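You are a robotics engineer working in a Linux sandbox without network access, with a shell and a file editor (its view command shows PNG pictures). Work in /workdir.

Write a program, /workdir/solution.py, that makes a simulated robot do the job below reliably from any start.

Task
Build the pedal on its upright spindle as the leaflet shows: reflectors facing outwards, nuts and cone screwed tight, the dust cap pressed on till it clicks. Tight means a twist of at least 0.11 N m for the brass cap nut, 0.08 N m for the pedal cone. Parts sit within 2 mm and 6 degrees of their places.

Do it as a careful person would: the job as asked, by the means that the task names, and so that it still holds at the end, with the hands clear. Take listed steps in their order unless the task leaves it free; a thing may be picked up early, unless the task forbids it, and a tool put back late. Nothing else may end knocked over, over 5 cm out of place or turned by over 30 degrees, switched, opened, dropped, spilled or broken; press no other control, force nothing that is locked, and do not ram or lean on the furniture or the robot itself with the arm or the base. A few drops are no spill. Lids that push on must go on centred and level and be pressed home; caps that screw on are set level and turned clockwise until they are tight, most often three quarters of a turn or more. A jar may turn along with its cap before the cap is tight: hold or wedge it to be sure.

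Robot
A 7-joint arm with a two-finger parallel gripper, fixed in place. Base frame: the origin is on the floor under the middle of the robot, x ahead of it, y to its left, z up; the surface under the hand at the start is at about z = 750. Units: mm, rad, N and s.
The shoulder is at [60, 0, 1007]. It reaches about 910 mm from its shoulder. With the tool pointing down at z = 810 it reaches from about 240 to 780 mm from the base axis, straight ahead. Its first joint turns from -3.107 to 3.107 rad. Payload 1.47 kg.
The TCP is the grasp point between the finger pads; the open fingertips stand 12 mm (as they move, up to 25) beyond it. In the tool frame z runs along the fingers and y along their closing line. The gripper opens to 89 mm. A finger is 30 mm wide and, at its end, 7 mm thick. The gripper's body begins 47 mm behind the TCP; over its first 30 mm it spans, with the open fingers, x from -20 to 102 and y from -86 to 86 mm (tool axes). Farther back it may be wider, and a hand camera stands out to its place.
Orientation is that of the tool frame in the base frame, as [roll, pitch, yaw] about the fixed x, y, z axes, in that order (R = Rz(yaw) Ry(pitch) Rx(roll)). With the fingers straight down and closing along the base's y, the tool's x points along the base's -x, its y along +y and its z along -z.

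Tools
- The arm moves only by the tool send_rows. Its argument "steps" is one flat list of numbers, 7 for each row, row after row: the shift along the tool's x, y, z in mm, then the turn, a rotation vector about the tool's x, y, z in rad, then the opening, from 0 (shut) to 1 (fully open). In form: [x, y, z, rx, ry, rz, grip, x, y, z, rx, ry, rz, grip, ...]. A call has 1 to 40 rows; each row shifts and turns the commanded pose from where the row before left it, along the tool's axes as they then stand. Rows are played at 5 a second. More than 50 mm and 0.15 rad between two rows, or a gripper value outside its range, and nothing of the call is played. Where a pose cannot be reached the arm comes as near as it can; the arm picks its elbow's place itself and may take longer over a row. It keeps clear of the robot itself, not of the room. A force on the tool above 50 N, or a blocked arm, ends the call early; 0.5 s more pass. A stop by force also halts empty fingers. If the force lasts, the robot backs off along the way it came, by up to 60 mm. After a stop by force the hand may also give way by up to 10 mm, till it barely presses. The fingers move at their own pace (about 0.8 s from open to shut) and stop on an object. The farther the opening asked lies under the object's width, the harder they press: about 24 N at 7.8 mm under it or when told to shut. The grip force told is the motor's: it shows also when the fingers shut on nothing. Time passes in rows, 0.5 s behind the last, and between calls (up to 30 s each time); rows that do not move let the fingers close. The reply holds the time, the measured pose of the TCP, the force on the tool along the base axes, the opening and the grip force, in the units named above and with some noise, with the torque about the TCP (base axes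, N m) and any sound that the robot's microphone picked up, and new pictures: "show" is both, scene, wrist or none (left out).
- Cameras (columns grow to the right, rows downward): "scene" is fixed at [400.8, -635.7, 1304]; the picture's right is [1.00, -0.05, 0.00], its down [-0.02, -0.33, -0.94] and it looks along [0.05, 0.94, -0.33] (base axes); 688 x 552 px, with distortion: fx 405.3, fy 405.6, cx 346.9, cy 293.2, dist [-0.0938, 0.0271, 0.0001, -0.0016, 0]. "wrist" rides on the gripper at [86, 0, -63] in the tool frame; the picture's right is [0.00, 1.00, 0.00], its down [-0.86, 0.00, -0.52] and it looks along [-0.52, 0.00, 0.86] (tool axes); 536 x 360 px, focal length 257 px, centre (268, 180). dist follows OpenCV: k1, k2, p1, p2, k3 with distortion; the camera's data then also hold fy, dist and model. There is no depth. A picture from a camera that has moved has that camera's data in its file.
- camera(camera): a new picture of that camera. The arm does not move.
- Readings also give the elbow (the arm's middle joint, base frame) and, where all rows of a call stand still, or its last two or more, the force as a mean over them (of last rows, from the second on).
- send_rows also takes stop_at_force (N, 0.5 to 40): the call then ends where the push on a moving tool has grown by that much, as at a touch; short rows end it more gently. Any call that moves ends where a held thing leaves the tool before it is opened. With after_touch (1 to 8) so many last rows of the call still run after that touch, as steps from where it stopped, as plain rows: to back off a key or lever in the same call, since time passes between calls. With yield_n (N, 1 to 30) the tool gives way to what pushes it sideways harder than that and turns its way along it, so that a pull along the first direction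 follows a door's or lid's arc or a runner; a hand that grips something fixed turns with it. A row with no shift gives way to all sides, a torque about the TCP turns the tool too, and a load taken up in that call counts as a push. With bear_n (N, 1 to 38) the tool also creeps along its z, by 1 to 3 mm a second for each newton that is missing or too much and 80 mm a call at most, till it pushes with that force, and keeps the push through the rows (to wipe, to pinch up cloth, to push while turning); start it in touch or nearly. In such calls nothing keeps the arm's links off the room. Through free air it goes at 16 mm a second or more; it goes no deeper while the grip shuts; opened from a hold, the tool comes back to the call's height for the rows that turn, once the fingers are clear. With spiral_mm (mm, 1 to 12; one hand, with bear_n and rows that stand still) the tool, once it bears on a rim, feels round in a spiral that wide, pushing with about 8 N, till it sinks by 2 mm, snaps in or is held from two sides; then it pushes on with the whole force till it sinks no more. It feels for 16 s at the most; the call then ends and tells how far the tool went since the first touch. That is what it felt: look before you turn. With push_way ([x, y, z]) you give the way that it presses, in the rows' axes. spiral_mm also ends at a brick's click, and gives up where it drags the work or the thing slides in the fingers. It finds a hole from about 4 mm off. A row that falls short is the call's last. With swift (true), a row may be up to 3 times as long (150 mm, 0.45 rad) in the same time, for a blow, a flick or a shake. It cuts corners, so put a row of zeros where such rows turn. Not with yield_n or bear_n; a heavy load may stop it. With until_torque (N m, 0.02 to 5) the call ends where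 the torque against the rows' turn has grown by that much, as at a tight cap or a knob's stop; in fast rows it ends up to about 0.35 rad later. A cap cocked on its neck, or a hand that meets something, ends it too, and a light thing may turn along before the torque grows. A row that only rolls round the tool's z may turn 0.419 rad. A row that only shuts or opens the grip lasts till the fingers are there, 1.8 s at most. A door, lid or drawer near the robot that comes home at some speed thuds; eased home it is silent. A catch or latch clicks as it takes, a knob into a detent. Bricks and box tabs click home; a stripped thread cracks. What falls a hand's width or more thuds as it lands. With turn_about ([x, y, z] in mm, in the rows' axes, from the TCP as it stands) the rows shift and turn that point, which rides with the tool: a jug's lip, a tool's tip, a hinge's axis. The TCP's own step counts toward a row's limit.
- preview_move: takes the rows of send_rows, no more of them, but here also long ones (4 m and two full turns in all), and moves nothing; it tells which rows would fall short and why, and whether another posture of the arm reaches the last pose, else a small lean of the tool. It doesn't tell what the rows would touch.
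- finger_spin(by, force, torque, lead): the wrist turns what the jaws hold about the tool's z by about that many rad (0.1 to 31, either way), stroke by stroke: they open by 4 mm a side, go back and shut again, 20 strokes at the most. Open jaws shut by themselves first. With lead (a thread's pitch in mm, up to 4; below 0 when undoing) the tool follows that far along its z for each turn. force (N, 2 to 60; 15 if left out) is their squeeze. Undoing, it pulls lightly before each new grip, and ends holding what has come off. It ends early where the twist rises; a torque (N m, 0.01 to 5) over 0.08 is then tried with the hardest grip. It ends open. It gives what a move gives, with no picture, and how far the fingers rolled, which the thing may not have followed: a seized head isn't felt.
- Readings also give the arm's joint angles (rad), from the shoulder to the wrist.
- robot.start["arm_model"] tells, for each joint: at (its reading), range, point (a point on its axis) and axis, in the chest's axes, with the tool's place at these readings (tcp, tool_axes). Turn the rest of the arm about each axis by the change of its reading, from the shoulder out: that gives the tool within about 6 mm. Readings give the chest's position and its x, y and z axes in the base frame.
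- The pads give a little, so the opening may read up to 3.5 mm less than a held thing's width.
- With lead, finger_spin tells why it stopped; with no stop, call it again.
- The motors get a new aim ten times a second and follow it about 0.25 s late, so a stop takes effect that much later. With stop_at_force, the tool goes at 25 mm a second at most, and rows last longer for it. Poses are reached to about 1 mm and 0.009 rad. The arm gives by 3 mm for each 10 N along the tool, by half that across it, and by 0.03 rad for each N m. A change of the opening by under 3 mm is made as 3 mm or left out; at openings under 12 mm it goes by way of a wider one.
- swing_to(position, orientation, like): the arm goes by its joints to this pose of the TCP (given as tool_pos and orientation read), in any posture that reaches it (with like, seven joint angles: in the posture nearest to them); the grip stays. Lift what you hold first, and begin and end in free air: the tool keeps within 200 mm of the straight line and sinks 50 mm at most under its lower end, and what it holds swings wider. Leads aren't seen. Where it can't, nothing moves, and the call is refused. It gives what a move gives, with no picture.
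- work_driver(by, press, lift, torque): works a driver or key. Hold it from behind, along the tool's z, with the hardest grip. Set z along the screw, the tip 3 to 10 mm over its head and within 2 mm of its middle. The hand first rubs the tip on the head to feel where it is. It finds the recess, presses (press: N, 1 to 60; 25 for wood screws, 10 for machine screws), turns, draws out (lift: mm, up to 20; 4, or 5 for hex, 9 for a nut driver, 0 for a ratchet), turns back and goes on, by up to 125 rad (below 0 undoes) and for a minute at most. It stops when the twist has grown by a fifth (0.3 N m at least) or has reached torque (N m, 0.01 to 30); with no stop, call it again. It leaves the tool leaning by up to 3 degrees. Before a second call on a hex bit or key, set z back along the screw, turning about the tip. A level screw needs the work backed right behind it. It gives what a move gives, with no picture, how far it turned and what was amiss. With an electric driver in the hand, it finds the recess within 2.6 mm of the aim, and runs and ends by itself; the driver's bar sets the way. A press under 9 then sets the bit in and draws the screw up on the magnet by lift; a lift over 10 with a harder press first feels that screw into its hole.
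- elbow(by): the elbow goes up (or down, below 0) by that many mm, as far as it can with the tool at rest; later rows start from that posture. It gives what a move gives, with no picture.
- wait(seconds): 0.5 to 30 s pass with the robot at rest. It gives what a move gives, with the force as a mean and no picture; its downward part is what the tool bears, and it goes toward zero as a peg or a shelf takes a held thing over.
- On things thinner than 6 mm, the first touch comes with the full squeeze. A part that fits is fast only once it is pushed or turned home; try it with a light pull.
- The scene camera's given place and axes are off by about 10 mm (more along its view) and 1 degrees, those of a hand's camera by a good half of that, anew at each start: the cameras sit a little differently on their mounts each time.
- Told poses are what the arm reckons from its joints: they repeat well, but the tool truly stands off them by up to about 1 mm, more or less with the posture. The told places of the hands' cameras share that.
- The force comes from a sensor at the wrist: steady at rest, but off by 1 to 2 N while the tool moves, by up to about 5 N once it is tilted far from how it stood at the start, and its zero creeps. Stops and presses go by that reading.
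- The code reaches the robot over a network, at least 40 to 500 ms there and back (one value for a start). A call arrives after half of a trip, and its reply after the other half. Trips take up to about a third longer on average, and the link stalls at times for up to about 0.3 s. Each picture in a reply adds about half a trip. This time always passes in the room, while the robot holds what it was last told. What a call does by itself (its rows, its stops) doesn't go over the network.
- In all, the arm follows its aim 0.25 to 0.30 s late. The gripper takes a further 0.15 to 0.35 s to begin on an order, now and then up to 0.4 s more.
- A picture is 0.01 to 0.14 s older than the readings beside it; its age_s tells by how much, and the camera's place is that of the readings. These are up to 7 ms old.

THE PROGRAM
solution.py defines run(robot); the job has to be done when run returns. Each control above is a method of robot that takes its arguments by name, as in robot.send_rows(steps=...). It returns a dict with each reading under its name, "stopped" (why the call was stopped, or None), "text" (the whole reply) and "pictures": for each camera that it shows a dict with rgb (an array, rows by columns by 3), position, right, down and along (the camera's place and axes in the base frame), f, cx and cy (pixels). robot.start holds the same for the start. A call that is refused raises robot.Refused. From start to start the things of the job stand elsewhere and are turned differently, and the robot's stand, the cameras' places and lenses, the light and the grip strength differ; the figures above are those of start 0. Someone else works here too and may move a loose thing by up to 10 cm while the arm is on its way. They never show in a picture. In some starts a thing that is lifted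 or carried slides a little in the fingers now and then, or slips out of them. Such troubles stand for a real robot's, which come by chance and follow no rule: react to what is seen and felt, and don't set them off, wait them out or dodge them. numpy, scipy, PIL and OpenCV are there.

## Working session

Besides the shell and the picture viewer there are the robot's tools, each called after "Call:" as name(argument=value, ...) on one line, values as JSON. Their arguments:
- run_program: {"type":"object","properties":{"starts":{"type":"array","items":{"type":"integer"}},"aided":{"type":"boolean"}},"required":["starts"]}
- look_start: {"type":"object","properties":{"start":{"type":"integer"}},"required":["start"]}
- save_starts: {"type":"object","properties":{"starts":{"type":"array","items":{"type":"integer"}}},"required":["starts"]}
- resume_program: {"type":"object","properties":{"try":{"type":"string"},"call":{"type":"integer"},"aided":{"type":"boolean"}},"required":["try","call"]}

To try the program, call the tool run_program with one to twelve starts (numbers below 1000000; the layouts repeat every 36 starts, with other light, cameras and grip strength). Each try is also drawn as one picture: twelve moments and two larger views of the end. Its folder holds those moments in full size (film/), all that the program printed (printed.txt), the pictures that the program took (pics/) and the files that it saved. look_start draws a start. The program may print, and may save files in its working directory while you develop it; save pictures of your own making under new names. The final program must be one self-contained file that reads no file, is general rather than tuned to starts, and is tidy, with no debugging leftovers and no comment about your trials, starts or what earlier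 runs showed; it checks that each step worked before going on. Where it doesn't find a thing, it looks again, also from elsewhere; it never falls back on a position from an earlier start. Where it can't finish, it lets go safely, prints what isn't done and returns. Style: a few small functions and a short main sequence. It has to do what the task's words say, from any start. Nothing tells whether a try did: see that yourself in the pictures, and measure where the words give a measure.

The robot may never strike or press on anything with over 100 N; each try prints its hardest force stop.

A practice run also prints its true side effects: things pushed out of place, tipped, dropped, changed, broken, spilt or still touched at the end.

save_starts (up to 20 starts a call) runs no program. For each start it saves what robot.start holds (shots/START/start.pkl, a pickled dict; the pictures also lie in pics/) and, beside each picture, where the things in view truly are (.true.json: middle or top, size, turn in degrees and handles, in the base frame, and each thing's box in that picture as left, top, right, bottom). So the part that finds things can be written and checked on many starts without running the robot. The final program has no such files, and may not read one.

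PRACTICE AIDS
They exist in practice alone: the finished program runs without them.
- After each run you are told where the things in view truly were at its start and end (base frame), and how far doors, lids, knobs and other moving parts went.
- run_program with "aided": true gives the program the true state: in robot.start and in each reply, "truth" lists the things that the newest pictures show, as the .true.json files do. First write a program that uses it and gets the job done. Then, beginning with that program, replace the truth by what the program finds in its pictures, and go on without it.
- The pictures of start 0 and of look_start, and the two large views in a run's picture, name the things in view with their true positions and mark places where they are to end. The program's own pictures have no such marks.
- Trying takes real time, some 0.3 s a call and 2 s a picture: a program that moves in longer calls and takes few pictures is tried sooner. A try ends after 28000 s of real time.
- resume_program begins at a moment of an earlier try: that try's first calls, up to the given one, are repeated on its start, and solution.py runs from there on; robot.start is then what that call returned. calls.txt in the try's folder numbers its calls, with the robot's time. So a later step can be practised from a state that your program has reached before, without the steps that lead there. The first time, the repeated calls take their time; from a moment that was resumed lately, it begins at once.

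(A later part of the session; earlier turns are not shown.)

```bash
cd /workdir && cat src/a_geom.py src/b_view.py src/c_edges.py
```

```text
"""Builds the rubber-block pedal on its upright spindle, guided by the wrist camera.

Lengths are in mm and angles in rad. A pose is a 4 x 4 matrix. Heights of shapes count from
their foot. The fixture's frame has its origin on the bench under the spindle, its x along the
crank toward the leaflet and its y along the pedal.
"""
import re
from contextlib import suppress
from dataclasses import dataclass
from itertools import cycle, product

import cv2
import numpy as np
from scipy.spatial.transform import Rotation

BENCH = 750.0


# ---------------------------------------------------------------- poses

def pose(x=0.0, y=0.0, z=0.0, yaw=0.0, pitch=0.0, roll=0.0):
    matrix = np.eye(4)
    matrix[:3, :3] = Rotation.from_euler("xyz", [roll, pitch, yaw]).as_matrix()
    matrix[:3, 3] = x, y, z
    return matrix


def tool_pose(point, yaw, lean=0.0):
    """The tool pointing down, its camera toward yaw and its fingers leaning that way."""
    return pose(*point, yaw, -lean, np.pi)


def raised(matrix, by):
    return pose(z=by) @ matrix


def spun(matrix, axis, by):
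    """A pose turned anticlockwise about an upright axis through a point."""
    return pose(*axis[:2], 0, by) @ pose(*-axis[:2]) @ matrix


def carry(matrix, points):
    return np.asarray(points, float) @ matrix[:3, :3].T + matrix[:3, 3]


def heading(matrix):
    return np.arctan2(matrix[1, 0], matrix[0, 0])


def apart(matrix, other):
    return norm((matrix - other)[:2, 3])


def wrap(angle):
    return (angle + np.pi) % (2 * np.pi) - np.pi


def ramp(value, low, high):
    return np.clip((value - low) / (high - low), 0, 1)


inverse = np.linalg.inv
norm = np.linalg.norm


# ---------------------------------------------------------------- pictures

def tool_of(reply):
    return pose(*reply["tool_pos"], *reply["orientation"][::-1])


def camera_of(reply):
    """The wrist camera's told pose in the tool's frame."""
    picture = reply["pictures"]["wrist"]
    axes = np.array([picture["right"], picture["down"], picture["along"]]).T
    camera = pose(*picture["position"])
    camera[:3, :3] = Rotation.from_matrix(axes).as_matrix()
    return inverse(tool_of(reply)) @ camera


class View:
    """A wrist picture. The mount (a shift and a turn) corrects the camera's told pose."""

    def __init__(self, reply, camera, mount):
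        picture = reply["pictures"]["wrist"]
        self.tool = tool_of(reply)
        self.told = self.tool @ camera
        self.focus = picture["f"]
        self.centre = np.array([picture["cx"], picture["cy"]]) - 0.5
        self.rgb = cv2.GaussianBlur(picture["rgb"].astype(np.float32), (0, 0), 0.6)
        self.tone = np.log(self.rgb + 25)
        self.maps = materials(self.rgb)
        self.clear = np.ones(self.rgb.shape[:2], np.float32)
        self.bare = self.clear.copy()
        self.remount(mount)

    def remount(self, mount):
        self.pose = self.told @ pose(*mount)
        self.eye = self.pose[:3, 3]

    def project(self, points):
        local = (points - self.eye) @ self.pose[:3, :3]
        return local[..., :2] / np.maximum(local[..., 2:], 1.0) * self.focus + self.centre

    def hide(self, body, behind=False):
        """Marks what a convex body covers as unseen, or as no bare bench if it stands behind."""
        hull = cv2.convexHull(np.clip(self.project(body), -9999, 9999).astype(np.int32))
        for mask in (self.bare,) if behind else (self.bare, self.clear):
            cv2.fillConvexPoly(mask, hull, 0.0)


def sample(image, pixels):
    pixels = np.clip(pixels, -9999, 9999).astype(np.float32)
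    return cv2.remap(image, pixels[..., 0], pixels[..., 1], cv2.INTER_LINEAR)


def materials(rgb):
    """How much each pixel looks like each material, judged against the bench's wood."""
    red, green, blue = np.log(rgb + 6).transpose(2, 0, 1)
    warm, yellow = red - green, green - blue
    wood = (warm + yellow > 0.45) & (warm > 0.12) & (green > 3.8)
    if wood.sum() < 100:
        wood[:] = True
    warm, yellow, light = (m - np.median(m[wood]) for m in (warm, yellow, green))
    grey = ramp(-warm - yellow, 0.1, 0.3)
    dim = ramp(-light, 0.2, 0.55)
    orange = ramp(warm, 0.1, 0.25) * ramp(yellow, 0.05, 0.2)
    brass = ramp(yellow - warm, 0.08, 0.25) * (1 - orange)
    dark = np.maximum(grey * dim, ramp(-light, 0.9, 1.3))
    steel = grey * (1 - dim)
    rubber = cv2.morphologyEx(np.maximum(dark, orange), cv2.MORPH_CLOSE, np.ones((5, 5)))
    maps = dict(steel=steel, dark=dark, brass=brass, orange=orange, metal=grey, rubber=rubber,
                shiny=np.maximum(brass, steel), hole=ramp(-light, 0.3, 0.9),
                light=ramp(light, -0.45, -0.05), shade=ramp(-light, -0.2, 0.3),
                wood=1 - np.maximum.reduce([grey, dark, brass, orange]))
    return {name: image.astype(np.float32) for name, image in maps.items()}


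def plan_of(views, material, points):
    """The views' mean of a material at these points; nearer views count for more."""
    total, weight = 0.0, 1e-9
    for view in views:
        pixels = view.project(points)
        share = sample(view.bare, pixels) * (100 / norm(points - view.eye, axis=-1)) ** 3
        total = total + share * sample(view.maps[material], pixels)
        weight = weight + share
    return np.where(weight > 1e-6, total / weight, 0.3).astype(np.float32)


def match(views, patches, centre, half_x, half_y, cell, yaws):
    """Scores a pattern of material patches all over a rectangle of the bench round a pose.

    Returns the scores and poses of the peaks, the best first.
    """
    border = max(size for _, _, size, _ in patches)
    x, y = np.meshgrid(*(np.arange(-half - border, half + border, cell) for half in (half_x, half_y)))
    plans = [plan_of(views, material, carry(centre, np.dstack([x, y, np.full(x.shape, z)])))
             for material, z, _, _ in patches]
    best, best_yaw = np.zeros(x.shape, np.float32), np.zeros(x.shape)
    for yaw in yaws:
        means = []
        for plan, (_, _, size, inside) in zip(plans, patches):
            line = np.arange(-round(size / cell), round(size / cell) + 1) * cell
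            a, b = np.meshgrid(line, line)
            mask = inside(a * np.cos(yaw) + b * np.sin(yaw), b * np.cos(yaw) - a * np.sin(yaw))
            means.append(cv2.filter2D(plan, -1, mask.astype(np.float32) / mask.sum()))
        score = 1 / np.mean(1 / np.maximum(means, 0.01), axis=0)
        best_yaw[score > best] = yaw
        best = np.maximum(best, score)
    best[(abs(x) > half_x) | (abs(y) > half_y)] = 0
    peaks = (best == cv2.dilate(best, np.ones((2 * round(8 / cell) + 1,) * 2))) & (best > 0.35)
    found = [(score, centre @ pose(a, b, 0, yaw)) for score, a, b, yaw
             in zip(best[peaks], x[peaks], y[peaks], best_yaw[peaks])]
    return sorted(found, key=lambda item: -item[0])


def ring(material, z, inner, outer, at=0.0):
    """A patch: a ring, or a pair of rings at either side."""
    return (material, z, abs(at) + outer,
            lambda x, y: abs(np.hypot(abs(x) - at, y) - (outer + inner) / 2) <= (outer - inner) / 2)


def band(material, z, half_x, half_y, width=np.inf, at=0.0):
    """A patch: a rectangle, or a band of that width along its inside."""
    def inside(x, y):
        depth = np.minimum(half_x - abs(x - at), half_y - abs(y))
        return (depth >= 0) & (depth <= width)
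    return material, z, np.hypot(half_x + abs(at), half_y), inside


# ---------------------------------------------------------------- fitting edges
# A shape is an array of edge points: x, y, z, outward x, outward y, sort, shade. Shade is 1
# where the inside is the brighter side, -1 where it is the darker, 0 where that varies.

ALWAYS, FAR_SIDE, UPRIGHT, NEAR_SIDE = range(4)


def rim(radius, z, shade=0, at=(0, 0), sort=ALWAYS):
    turn = np.linspace(0, 2 * np.pi, max(16, round(5 * radius)), endpoint=False)
    return np.array([[at[0] + radius * c, at[1] + radius * s, z, c, s, sort, shade]
                     for c, s in zip(np.cos(turn), np.sin(turn))])


def edge(start, end, z, shade=0, sort=ALWAYS):
    """A straight edge with the inside on its left."""
    along = np.subtract(end, start)
    out = along[1] / norm(along), -along[0] / norm(along)
    return np.array([[*point, z, *out, sort, shade]
                     for point in np.linspace(start, end, round(norm(along) / 1.5))])


def post(radius, low, high, shade=0, at=(0, 0)):
    """The two outlines of an upright cylinder."""
    return np.array([[*at, z, side * radius, 0, UPRIGHT, shade]
                     for z in np.arange(low, high, 1.5) for side in (-1, 1)])


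def both_ends(*shapes):
    """The shapes together with their copies after half a turn."""
    shape = np.vstack(shapes)
    return np.vstack([shape, shape * [-1, -1, 1, -1, -1, 1, 1]])


def outline(view, shape, place):
    """Where a placed shape's edge points fall in a view, their normals, and which show."""
    points, out, sort = shape[:, :3].copy(), shape[:, 3:5].copy(), shape[:, 5]
    to_eye = carry(inverse(place), view.eye)[:2] - points[:, :2]
    distance = norm(to_eye, axis=1, keepdims=True)
    to_eye /= distance
    along = np.c_[-out[:, 1], out[:, 0], np.zeros(len(out))]
    up = sort == UPRIGHT
    radius = out[up, :1]
    slant = np.minimum(abs(radius) / distance[up], 1)
    out[up] = (np.sign(radius) * np.sqrt(1 - slant ** 2) * to_eye[up, ::-1] * [-1, 1]
               + slant * to_eye[up])
    points[up, :2] += out[up] * abs(radius)
    along[up] = 0, 0, 1
    pixels, ahead, outside = (view.project(carry(place, points + 0.2 * shift))
                              for shift in (0, along, np.c_[out, np.zeros(len(out))]))
    normal = (ahead - pixels)[:, ::-1] * [-1, 1]
    normal *= np.sign(((outside - pixels) * normal).sum(1, keepdims=True))
    normal /= norm(normal, axis=1, keepdims=True) + 1e-9
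    shows = sort != np.where((out * to_eye).sum(1) < 0, NEAR_SIDE, FAR_SIDE)
    return pixels, normal, shows & (sample(view.clear, pixels[None])[0] > 0.99)


def contrast(view, pixels, normal, shade, offsets):
    """The strength of an edge across each point, at these offsets along its normal."""
    spots = pixels[:, None] + offsets[None, :, None] * normal[:, None]
    step = sample(view.tone, spots - 0.5 * normal[:, None]) - sample(
        view.tone, spots + 0.5 * normal[:, None])
    return norm(step, axis=2) * (step.sum(2) * shade[:, None] >= 0)


def snap(view, shape, place, reach):
    """Finds the picture's edge within reach of each edge point of the shape."""
    pixels, normal, shows = outline(view, shape, place)
    offsets = np.arange(-reach, reach + 0.1, 0.25)
    strength = contrast(view, pixels, normal, shape[:, 6], offsets)
    peak = np.zeros(strength.shape, bool)
    peak[:, 1:-1] = (strength[:, 1:-1] >= strength[:, :-2]) & (strength[:, 1:-1] > strength[:, 2:])
    best = np.argmax(peak * strength * np.exp(-0.7 * (offsets / reach) ** 2), axis=1)
    rows = np.arange(len(best))
    weight = ramp(strength[rows, best], 0.04, 0.2) * peak[rows, best] * shows
    near = np.maximum(strength - 0.7 * strength[rows, best, None], 0)
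    near *= abs(offsets - offsets[best, None]) <= 1
    offset = (near * offsets).sum(1) / (near.sum(1) + 1e-9)
    return pixels + offset[:, None] * normal, normal, weight, shows


def nudge(view, shape, place, span):
    """The level shift of a placed shape, within span, that lays it best on a view's edges."""
    line = np.linspace(-span, span, 21)
    shifts = np.array([(x, y, 0) for x in line for y in line])
    pixels, normal, shows = outline(view, shape, place)
    points = carry(place, shape[:, :3])
    spots = pixels + view.project(points + shifts[:, None]) - view.project(points)
    step = sample(view.tone, spots - normal) - sample(view.tone, spots + normal)
    strength = np.minimum(norm(step, axis=2), 0.6) * (step.sum(2) * shape[:, 6] >= 0)
    return pose(*shifts[np.argmax(strength @ shows)]) @ place


def fit(views, shape, place, start, spread, span=0, reaches=(3.5, 2.5, 1.5, 1.5)):
    """Tunes the values behind place(values, view) till the shape lies on the pictures' edges.

    Spread tells how far each value is expected to be off, span how far off each view may show
    the shape at first. Returns the values, and the share of the edge points that agree with them.
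    """
    start, spread = np.array(start, float), np.array(spread, float)
    scaled = np.zeros(len(start))

    def misfit(scaled):
        values = start + scaled * spread
        return np.concatenate([
            ((outline(view, shape, place(values, view))[0] - found) * normal).sum(1)
            for view, (found, normal, _, _) in zip(views, marks)])

    for reach in reaches:
        marks = []
        for view in views:
            guess = place(start + scaled * spread, view)
            marks.append(snap(view, shape, nudge(view, shape, guess, span) if span else guess, reach))
        weight = np.concatenate([mark[2] for mark in marks])
        error = misfit(scaled)
        slope = np.array([(misfit(scaled + 1e-3 * unit) - error) / 1e-3
                          for unit in np.eye(len(start))]).T
        change = np.zeros(len(start))
        for scale in np.geomspace(reach + span, 0.25 * reach, 8):
            trust = weight / (1 + ((error + slope @ change) / scale) ** 2)
            change = -np.linalg.solve(slope.T * trust @ slope + np.eye(len(start)),
                                      slope.T @ (trust * error) + scaled)
        scaled, span = scaled + change, 0
    agree = (weight > 0.3) & (abs(misfit(scaled)) < 0.7)
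    return start + scaled * spread, agree.sum() / max(sum(mark[3].sum() for mark in marks), 12)
```

```bash
cd /workdir && cat src/d_shapes.py src/e_arm.py
```

```text
# ---------------------------------------------------------------- the fixture and the parts

def solid(half_x, half_y, top, x=0.0, y=0.0, rounded=False):
    """Points all over a box, or a cylinder, that stands on the bench."""
    axes = [np.linspace(-half, half, int(half / 1.6) + 2) for half in (half_x, half_y, top / 2)]
    points = np.stack(np.meshgrid(*axes), axis=-1).reshape(-1, 3)
    points = points[(abs(points) > np.array([half_x, half_y, top / 2]) - 0.1).any(1)]
    if rounded:
        points[:, :2] /= np.maximum(norm(points[:, :2], axis=1, keepdims=True) / half_x, 1)
    return points + [x, y, top / 2]


def column(radius, top, x=0.0, y=0.0):
    return solid(radius, radius, top, x, y, rounded=True)


SPINDLE_TOP = 133.0
ROD_AT = 31.0

EYE = rim(19.35, 26, at=(128, 0))
JIG_EDGES = np.vstack([
    both_ends(edge((30, 14), (30, 53), 5, -1, FAR_SIDE), edge((30, -53), (30, -14), 5, -1, FAR_SIDE),
              edge((27, 56.5), (-27, 56.5), 5, -1, FAR_SIDE),
              rim(3.9, 7.8, 1, (22, 48)), rim(3.9, 7.8, 1, (22, -48))),
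    edge((35, -10.26), (70, -11.2), 26), edge((70, 11.2), (35, 10.26), 26),
    EYE[EYE[:, 3] > -0.7], rim(7.3, 26, -1, (128, 0)),
    rim(4.3, 30.7, 1, (83.1, 18.1)), rim(4.3, 30.7, 1, (83.1, -18.1))])
SPINDLE_EDGES = np.vstack([post(5.08, 75, 119, -1), rim(3.75, 132.8, -1, sort=FAR_SIDE)])
JIG_PATCHES = [
    band("metal", 10, 26, 52, 14), band("shade", 10, 26, 52, 14), band("wood", 5, 44, 70, 7),
    band("steel", 26, 20, 7, at=50), band("shade", 30, 6, 12, at=83),
    ("steel", 26, 148, lambda x, y: abs(np.hypot(x - 128, y) - 13) < 4),
    ("wood", 10, 135, lambda x, y: (abs(x - 80) < 38) & (abs(abs(y) - 45) < 18))]
JIG_SOLIDS = [np.vstack([solid(30, 56.5, 5), *(column(4, 8, x, y) for x in (-22, 22) for y in (-48, 48))]),
              solid(17, 46, 42), column(5, SPINDLE_TOP),
              solid(60, 15, 26, 60), solid(12, 24.5, 15, 83), solid(8, 24.5, 32, 83), column(19.5, 26, 128)]
LEAFLET_PATCHES = [
    band("steel", 20, 6, 200, at=10), band("wood", 0, 6, 200, at=-10),
    ("steel", 15, 210, lambda x, y: (abs(x - 8) < 6) & (abs(abs(y) - 200) < 8)),
    ("wood", 0, 230, lambda x, y: (abs(x) < 6) & (abs(abs(y) - 220) < 8))]
LEAFLET_SOLID = np.array([
    (x - 2, y, z) for z in np.arange(0, 270, 7.5) for x in np.linspace(0.51 * z, 197 - 0.22 * z, 20)
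    for y in (np.linspace(-212, 212, 57) if x == 0.51 * z else (-212, 212))])
PEDAL_SOLID = solid(13, 45, 125)


def angles(end, step):
    return tuple(np.radians(np.arange(0, end, step)))


ROUND = (0.0,)
EITHER_WAY = (0, np.pi)
CROSSWISE = (np.pi / 2, -np.pi / 2)


@dataclass
class Handle:
    """Where fingers take a part: the fingertips' height, and the tool's yaws.

    A stance is the hand's lean, and how far the middle of the fingertips stands past the part.
    """
    width: float
    z: float
    yaws: tuple = angles(360, 15)
    x: float = 0.0
    stances: tuple = ((0, 0), (0, 6), (0, -6), (0, 12), (0, -12), (0.12, -12), (-0.12, 12), (0.12, -6),
                      (-0.12, 6), (0.2, 14), (-0.2, -14), (0.4, 14), (-0.4, -14), (0.6, 14), (0.8, 14))


@dataclass(eq=False)
class Kind:
    """A kind of part, as it stands or lies on the bench.

    It is put to use by a handle in its first stance; the spare handles only serve to shift it.
    Its patches are tried at all its turns, and its edges then at these guesses further on.
    A fallen part becomes another kind, which settles at tilt, when its x is turned downward.
    The edges of a round part on its side are given as it would stand.
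    """
    name: str
    handles: list
    spares: list
    solid: np.ndarray
    edges: np.ndarray
    patches: list
    turns: tuple = ROUND
    guesses: tuple = ROUND
    lacks: np.ndarray = None
    becomes: "Kind" = None
    tilt: np.ndarray = None
    on_side: bool = False

    @property
    def upright(self):
        return self.becomes.upright if self.becomes else self

    @property
    def edge_frame(self):
        return self.tilt if self.on_side else np.eye(4)


def bar_edges(top):
    return both_ends(edge((44.25, -8), (44.25, 8), top), edge((40, 12.33), (16, 12.33), top),
                     edge((-16, 12.33), (-40, 12.33), top))


def bar_patches(top):
    return [band("metal", top, 19, 10, at=23), band("metal", top, 19, 10, at=-23),
            ("wood", top - 2, 50, lambda x, y: (abs(x) < 44) & (abs(y - 19) < 3)),
            ("wood", top - 2, 50, lambda x, y: (abs(x) < 44) & (abs(y + 19) < 3)),
            ("wood", top - 2, 56, lambda x, y: (abs(abs(x) - 51) < 3) & (abs(y) < 12))]


ROD_EDGES = both_ends(post(2.35, 25, 78, 0, (ROD_AT, 0))[::3])
CAGE = Kind(
    "ball cage", [Handle(19.1, 2)], [], column(9.6, 7),
    np.vstack([rim(9.56, 7), rim(5.76, 7)]),
    [ring("brass", 6.5, 6.2, 9), ring("shade", 6, 0, 3.5), ring("light", 7, 6.2, 8.5),
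     ring("wood", 4, 14, 17)])
FRAME = Kind(
    "frame", [Handle(66.7, 60, CROSSWISE)],
    [Handle(25, 2, EITHER_WAY), Handle(4.7, 50, x=ROD_AT), Handle(4.7, 50, x=-ROD_AT)],
    np.vstack([solid(44.3, 12.3, 4), column(12.6, 12),
               column(2.4, 83, ROD_AT), column(2.4, 83, -ROD_AT)]),
    np.vstack([bar_edges(3.3), rim(5.3, 12.2, -1), rim(12.65, 12.2, sort=FAR_SIDE), ROD_EDGES]),
    bar_patches(4), angles(180, 4))
BARREL = Kind(
    "barrel", [Handle(19, 35)], [], column(9.5, 57),
    np.vstack([rim(9.3, 56.8, sort=FAR_SIDE), rim(9.52, 56.2, sort=NEAR_SIDE),
               rim(5.5, 55.7, -1, sort=FAR_SIDE), rim(6.6, 56.8, -1, sort=NEAR_SIDE)]),
    [ring("steel", 56.8, 6.5, 9), ring("hole", 56, 0, 3.5), ring("wood", 56.8, 12.5, 16)])
BLOCK = Kind(
    "rubber block", [Handle(23.5, 44, EITHER_WAY)], [Handle(23, 40, CROSSWISE)], solid(12, 12, 66),
    np.vstack([rim(2.6, 65.9, -1), both_ends(edge((11, -8), (11, 8), 65.9),
                                             edge((8, 11), (-8, 11), 65.9))]),
    [band("dark", 65.9, 10, 10), band("rubber", 35, 10, 10), band("rubber", 5, 9, 9),
     band("wood", 65.9, 19, 19, 4)], angles(90, 4), angles(90, 15))
PLATE = Kind(
    "end plate", [Handle(24.8, 1.2, EITHER_WAY)], [Handle(24.8, 6.7)],
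    np.vstack([solid(44.3, 12.4, 3.5), column(12.4, 12)]),
    np.vstack([bar_edges(3.5), both_ends(rim(2.3, 3.5, -1, (ROD_AT, 0))), rim(5.3, 8.8, -1),
               rim(12.4, 12.2, sort=FAR_SIDE)]),
    bar_patches(4), angles(180, 4), lacks=ROD_EDGES)
NUT = Kind(
    "cap nut", [Handle(14.5, 2.5, stances=((0, -9),))], [Handle(14.5, 2.5), Handle(14.5, 6.7)],
    column(7.3, 13),
    np.vstack([rim(4.75, 13.1), post(7.27, 1, 9), rim(7.27, 9.3, sort=FAR_SIDE),
               rim(7.27, 0, sort=NEAR_SIDE)]),
    [ring("light", 13, 0, 3), ring("brass", 9, 2, 6.3), ring("wood", 5, 10.5, 13)])
CONE = Kind(
    "cone", [Handle(19, 3.5)], [Handle(19, 6.7)], column(9.5, 11),
    np.vstack([rim(9.3, 10.2, sort=FAR_SIDE), rim(3.85, 10.2, -1), rim(9.3, 0, -1, sort=NEAR_SIDE)]),
    [ring("metal", 10.5, 4.5, 8.5), ring("hole", 10, 0, 2.5), ring("shade", 10.5, 4.5, 8.5),
     ring("wood", 6, 13.5, 17)])
CAP = Kind(
    "dust cap", [Handle(30.6, 14)], [], column(15.3, 32),
    rim(14.7, 27.9),
    [ring("steel", 30, 0, 6), ring("steel", 29, 6, 13), ring("wood", 28, 19, 23)])
KIT = {FRAME: 1, PLATE: 1, BLOCK: 2, CAP: 1, BARREL: 1, CAGE: 2, NUT: 2, CONE: 1}


# ---------------------------------------------------------------- parts that have fallen

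def tipping(width, z, ways, x=0.0):
    """Handles for a hand that leans toward these ways, with its camera above or below it."""
    return [Handle(width, z, tuple(np.add(ways, np.pi * (lean < 0))), x,
                   ((lean, np.sign(lean) * max(15 - (z - 1) / abs(np.sin(lean)), 0)),))
            for lean in (0.95, -0.6)]


def lying(kind, length, radius, edges, patches, ways=EITHER_WAY, guesses=ROUND, on_side=True):
    """A part on its side, with its foot toward x."""
    return Kind(f"lying {kind.name}", tipping(2 * radius, radius - 3, ways),
                [Handle(2 * radius, radius - 5, EITHER_WAY)], solid(length / 2, radius, 2 * radius),
                edges, patches, angles(180, 6), guesses, None, kind,
                pose(length / 2, 0, radius, pitch=-np.pi / 2), on_side)


def inverted(side, edges, patches):
    """A round part on its head, which first has to be laid on its side."""
    kind, (half_length, _, radius) = side.becomes, side.tilt[:3, 3]
    return Kind(f"inverted {kind.name}", tipping(2 * radius, half_length - 2, angles(360, 15)),
                [Handle(2 * radius, 5)], kind.solid, edges, patches, becomes=side,
                tilt=pose(radius, 0, half_length, pitch=-np.pi / 2))


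def drum(radius, length, shade=0):
    """The edges of a cylinder as it is seen from its side."""
    return np.vstack([post(radius, 1, length, shade),
                      rim(radius, 0, sort=NEAR_SIDE), rim(radius, length, sort=NEAR_SIDE)])


def rods(z, low, high):
    """A patch: a stretch of the lying frame's two rods."""
    return "metal", z, 52, lambda x, y: (x > low) & (x < high) & (abs(abs(y) - ROD_AT) < 1.6)


FRAME_TILT = pose(41, 0, 14.4, pitch=-1.716) @ pose(yaw=np.pi / 2)
LYING_FRAME = Kind(
    "lying frame", tipping(66.7, 3.7, ROUND, -12), [Handle(66.7, 2, EITHER_WAY, 8)],
    carry(FRAME_TILT, FRAME.solid),
    np.vstack([both_ends(post(2.35, 12, 80, 0, (ROD_AT, 0)), edge((40, 12.33), (-40, 12.33), 0)[::2])]),
    [band("metal", 14, 2, 40, at=39), band("metal", 14, 4, 8, at=33), rods(5, -38, -5), rods(10, -5, 28),
     band("wood", 0, 25, 22, at=-15), band("wood", 0, 3, 40, at=-50)],
    angles(360, 4), becomes=FRAME, tilt=FRAME_TILT, on_side=True)
LYING_NUT = lying(NUT, 13, 7.27, np.vstack([drum(7.27, 9.3), rim(4.75, 13.1, sort=NEAR_SIDE)]),
                  [ring("brass", 7, 0, 5), ring("wood", 7, 12, 14.5)], ROUND, angles(360, 20))
LYING_CAP = lying(CAP, 31.5, 15.3, np.vstack([post(15.3, 1, 27), rim(15.3, 0, sort=NEAR_SIDE),
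                                              rim(14.7, 27.9, sort=NEAR_SIDE)]),
                  [band("steel", 15, 11, 9), band("wood", 15, 28, 24, 4)], ROUND, angles(360, 20))
INVERTED_PLATE = Kind(
    "inverted end plate", [tipping(24.8, 8, (way,), -20 * np.cos(way))[0] for way in EITHER_WAY],
    [Handle(24.8, 5, EITHER_WAY)], solid(44.3, 12.4, 12),
    np.vstack([bar_edges(12.2), both_ends(rim(2.3, 12.2, -1, (ROD_AT, 0))), rim(5.3, 12.2, -1)]),
    bar_patches(12), angles(180, 4), becomes=PLATE,
    tilt=pose(44.25, 0, 12.2, pitch=np.pi + 1.24) @ pose(44.25))
FALLEN = [
    LYING_FRAME, LYING_NUT, LYING_CAP, INVERTED_PLATE,
    lying(BLOCK, 66, 11.7,
          both_ends(edge((33, -9), (33, 9), 23, -1, FAR_SIDE), edge((33, -9), (33, 9), 0, -1, NEAR_SIDE),
                    edge((31, 11.3), (-31, 11.3), 23, 0, FAR_SIDE)[::2],
                    edge((31, 11.3), (-31, 11.3), 0, 0, NEAR_SIDE)[::2]),
          [band("rubber", 23, 29, 8), band("rubber", 3, 29, 8), band("wood", 12, 47, 25, 4)],
          on_side=False),
    lying(BARREL, 57, 9.5, drum(9.5, 56.8), [band("steel", 9.5, 25, 5), band("wood", 9.5, 38, 17, 4)]),
    lying(CONE, 10.4, 9.4, drum(9.4, 10.2, -1),
          [band("metal", 9.5, 3.5, 7), band("shade", 9.5, 3.5, 7), band("wood", 9.5, 13, 15, 3)],
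          guesses=angles(180, 30)),
    lying(CAGE, 7, 9.5, drum(9.5, 7),
          [band("shiny", 14, 2.5, 6), band("light", 17, 2, 5), band("wood", 19, 7.6, 13, 2),
           band("wood", 9.5, 11, 15, 3)], guesses=angles(180, 30)),
    inverted(LYING_NUT, np.vstack([rim(7.27, 13), rim(2.4, 13, -1)]),
             [ring("brass", 13, 3.5, 6.3), ring("shade", 13, 0, 1.5), ring("wood", 9, 10.5, 13)]),
    inverted(LYING_CAP, np.vstack([rim(15.3, 31.5), rim(13.5, 31.5)]),
             [ring("metal", 31, 0, 14), ring("wood", 31, 19, 23)])]

# ---------------------------------------------------------------- the arm

FULL_WIDTH = 88.8
SHOULDER = np.array([60.0, 0.0, 1007.0])
LONGEST = 640.0
CAMERA = np.array([86.0, 0.0, -63.0])


class Trouble(Exception):
    """A step that did not work."""


class Lost(Trouble):
    """The part is not in the fingers, or not where it was thought to be."""


def tip_of(width):
    """How far the fingertips stand beyond the TCP at this opening."""
    return np.sqrt(55 ** 2 - (width / 2 - 9) ** 2) - 30


def bearing(point):
    return np.arctan2(point[1] - SHOULDER[1], point[0] - SHOULDER[0])


def wrist_of(tool):
    """Where the wrist's middle joint is: behind the hand, and off its axis toward the robot."""
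    behind = carry(tool, [0, 0, -247])
    aside = np.cross(tool[:3, 2], np.cross([*SHOULDER[:2], BENCH] - behind, tool[:3, 2]))
    return behind + 76 * aside / norm(aside)


def twist_of(tool):
    """The wrist's turn in this pose, from where the camera is on the far side."""
    return wrap(np.arctan2(tool[0, 1], -tool[1, 1]) - bearing(wrist_of(tool)))


def lean_of(tool):
    return np.arctan2(tool[2, 0], -tool[2, 2])


def stretch_of(tool):
    return norm(wrist_of(tool) - SHOULDER)


def in_reach(tool):
    return 150 < stretch_of(tool) < LONGEST and abs(twist_of(tool)) < 2.6


def within_reach(tool, longest=LONGEST):
    """The pose, drawn toward the robot as far as it takes to be reached."""
    for _ in range(60):
        if stretch_of(tool) <= longest:
            break
        tool = pose(*(pose(yaw=bearing(tool[:3, 3]))[:2, 0] * -5)) @ tool
    return tool


def route(start, goal, step):
    """Poses along a line as straight as the reach allows, the wrist turning the way it can."""
    turn = twist_of(goal) - twist_of(start) + wrap(bearing(wrist_of(goal)) - bearing(wrist_of(start)))
    tilt = Rotation.from_matrix((pose(yaw=turn) @ start)[:3, :3].T @ goal[:3, :3]).as_rotvec()
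    way = (goal - start)[:3, 3]
    longest = max(LONGEST, stretch_of(start), stretch_of(goal)) + 1

    def between(share):
        tool = pose(yaw=share * turn) @ start
        tool[:3, :3] = tool[:3, :3] @ Rotation.from_rotvec(share * tilt).as_matrix()
        tool[:3, 3] = start[:3, 3] + share * way
        return within_reach(tool, longest)

    least = int(max(norm(way) / step, (abs(turn) + norm(tilt)) / 0.145)) + 1
    for count in (least, 2 * least, 4 * least):
        poses = [between(share) for share in np.arange(1, count + 1) / count]
        if norm(np.diff([start, *poses], axis=0)[:, :3, 3], axis=1).max() < 48:
            break
    return poses


def overhead(point, height, yaw):
    """The tool's pose with the camera at that height, looking steeply down at a point."""
    for lean in (0.25, 0.1, 0, 0.45, 0.65):
        back = height * np.tan(0.35 - lean)
        eye = point[0] + back * np.cos(yaw), point[1] + back * np.sin(yaw), BENCH + height
        tool = tool_pose(eye, yaw, lean) @ pose(*-CAMERA)
        cramped = norm((wrist_of(tool) - SHOULDER)[:2]) < 255
        if in_reach(tool) and not (cramped and lean in (0.25, 0.1)):
            break
    return within_reach(tool)


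def clearance(tool, width, points):
    """The least distance from the hand, with its fingers that far apart, to these points."""
    half, tip = width / 2, tip_of(width)
    boxes = np.array([
        (-15, 15, half, half + 7, tip - 48, tip), (-11.5, 11.5, half, half + 10.5, tip - 48, tip - 3),
        (-8, 8, half, half + 15.5, tip - 48, tip - 6), (-15, 15, half, half + 15.5, tip - 48, tip - 35),
        (-12, 12, half, half + 32, tip - 58, tip - 45), (-10, 10, 0, half + 48, -90, min(tip - 58, -47)),
        (-10, 10, half, half + 48, -50, tip - 58), (-25, 25, 0, 52, -80, -47),
        (-40, 40, 0, 52, -330, -80), (30, 104, 0, 16, -120, -58), (-58, -30, 0, 18, -118, -78)])
    local = carry(inverse(tool), points)
    local[:, 1] = abs(local[:, 1])
    near = (local > boxes[:, ::2].min(0) - 12) & (local < boxes[:, 1::2].max(0) + 12)
    local = local[near.all(1), None]
    gaps = np.maximum(np.maximum(boxes[:, ::2] - local, local - boxes[:, 1::2]), 0)
    return min(norm(gaps, axis=2).min(initial=12), norm(points - wrist_of(tool), axis=1).min(initial=99) - 60)


def off_bench(tool, width):
    """The pose, raised as far as the fingertips need to clear the bench."""
    tips = carry(tool, [(x, 0, tip_of(width)) for x in (-15, 15)])
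    return raised(tool, max(BENCH + 1 - tips[:, 2].min(), 0))


class Arm:
    """Moves the tool to poses in the base frame, and keeps track of the commanded one."""

    def __init__(self, robot):
        self.robot = robot
        self.camera = camera_of(robot.start)
        self.mount = np.zeros(6)
        self.width = FULL_WIDTH
        self.held = 0.0
        self.clicks = 0
        self.note(robot.start)

    def note(self, reply):
        self.reply = reply
        self.tool = tool_of(reply)
        self.aim = self.tool.copy()
        self.force = np.array(reply["contact_force"], float)
        self.clicks += bool(re.search("heard:.*(click|snap)", reply.get("text", "")))
        if reply["opening"] < max(self.held - 4, self.held / 3):
            self.held = 0.0
            raise Lost("the part slipped out of the fingers")
        return reply

    def play(self, poses, widths=None, **options):
        """Sends one row for each pose. Returns why the call was stopped, or None.

        What the tool misses the last pose by corrects the commanded pose, so that it cannot drift.
        """
        path = [self.aim, *poses]
        widths = widths or [self.width] * len(poses)
        steps = []
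        for last, this, width in zip(path, poses, widths):
            row = inverse(last) @ this
            steps += [*row[:3, 3], *Rotation.from_matrix(row[:3, :3]).as_rotvec(),
                      width / FULL_WIDTH]
        self.width = widths[-1]
        stopped = self.note(self.robot.send_rows(steps=np.round(steps, 6).tolist(), **options))["stopped"]
        row = re.search(r"row (\d+).*on the row's line", stopped or "")
        if row:
            last, this = path[int(row[1]) - 1:int(row[1]) + 1]
            way = (this - last)[:3, 3]
            self.aim = pose(*way * ((self.tool - this)[:3, 3] @ way) / (way @ way + 1e-9)) @ this
        elif not stopped:
            self.aim = path[-1] + 0.3 * (self.tool - path[-1]) * [0, 0, 0, 1]
        return stopped

    def move(self, goal, step=40.0, rest=0, **options):
        """Goes to a pose and stays there for some rows. Returns why it was stopped, or None."""
        poses = route(self.aim, goal, step) + [goal] * rest
        while len(poses) > 40:
            stopped = self.play(poses[:36], **{k: v for k, v in options.items() if k != "show"})
            if stopped:
                return stopped
            poses = poses[36:]
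        return self.play(poses, **options)

    def go(self, goal, **options):
        """A move through free air."""
        stopped = self.move(goal, **options)
        if stopped:
            raise Trouble(f"the arm was stopped: {stopped}")
        turn = Rotation.from_matrix(goal[:3, :3].T @ self.tool[:3, :3]).magnitude()
        if norm((self.tool - goal)[:3, 3]) > 2 or turn > 0.012:
            self.aim = self.tool.copy()

    def lower(self, start, depths, force):
        """Goes to a pose and down through these depths, till it pushes with that force."""
        return self.play([raised(start, -depth) for depth in (0, 0, *depths)], stop_at_force=force)

    def grip(self, width):
        self.held = 0.0
        self.play([self.aim] * 3, [width] * 3)

    def hold(self, width):
        """Closes the fingers on a part of this width."""
        self.grip(max(width - 10, 0))
        if not -4 < self.reply["opening"] - width < 3:
            raise Lost("the fingers did not close on the part")
        self.held = width

    def look(self, goal=None):
        """Goes to the pose, comes to rest and takes a wrist picture."""
        self.go(self.aim if goal is None else goal, rest=1, show="wrist")
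        view = View(self.reply, self.camera, self.mount)
        half = self.reply["opening"] / 2
        tip = tip_of(2 * half)
        for side in (-1, 1):
            view.hide(carry(self.tool, [(x, side * y, z) for x in (-16, 16) for y, z in (
                (half + 1, tip + 1), (half + 9, tip + 1), (half + 1, -45), (half + 20, -45))]))
        return view

    def straighten(self):
        """Brings the elbow back over the line from the shoulder to the wrist."""
        joints = self.reply["joint angles"]
        if abs(joints[2]) > 0.3:
            like = [bearing(self.tool[:3, 3]), joints[1], 0, joints[3], 0, joints[5],
                    -twist_of(self.tool)]
            try:
                self.note(self.robot.swing_to(position=self.reply["tool_pos"],
                                              orientation=self.reply["orientation"],
                                              like=[float(angle) for angle in like]))
            except self.robot.Refused:
                pass
```

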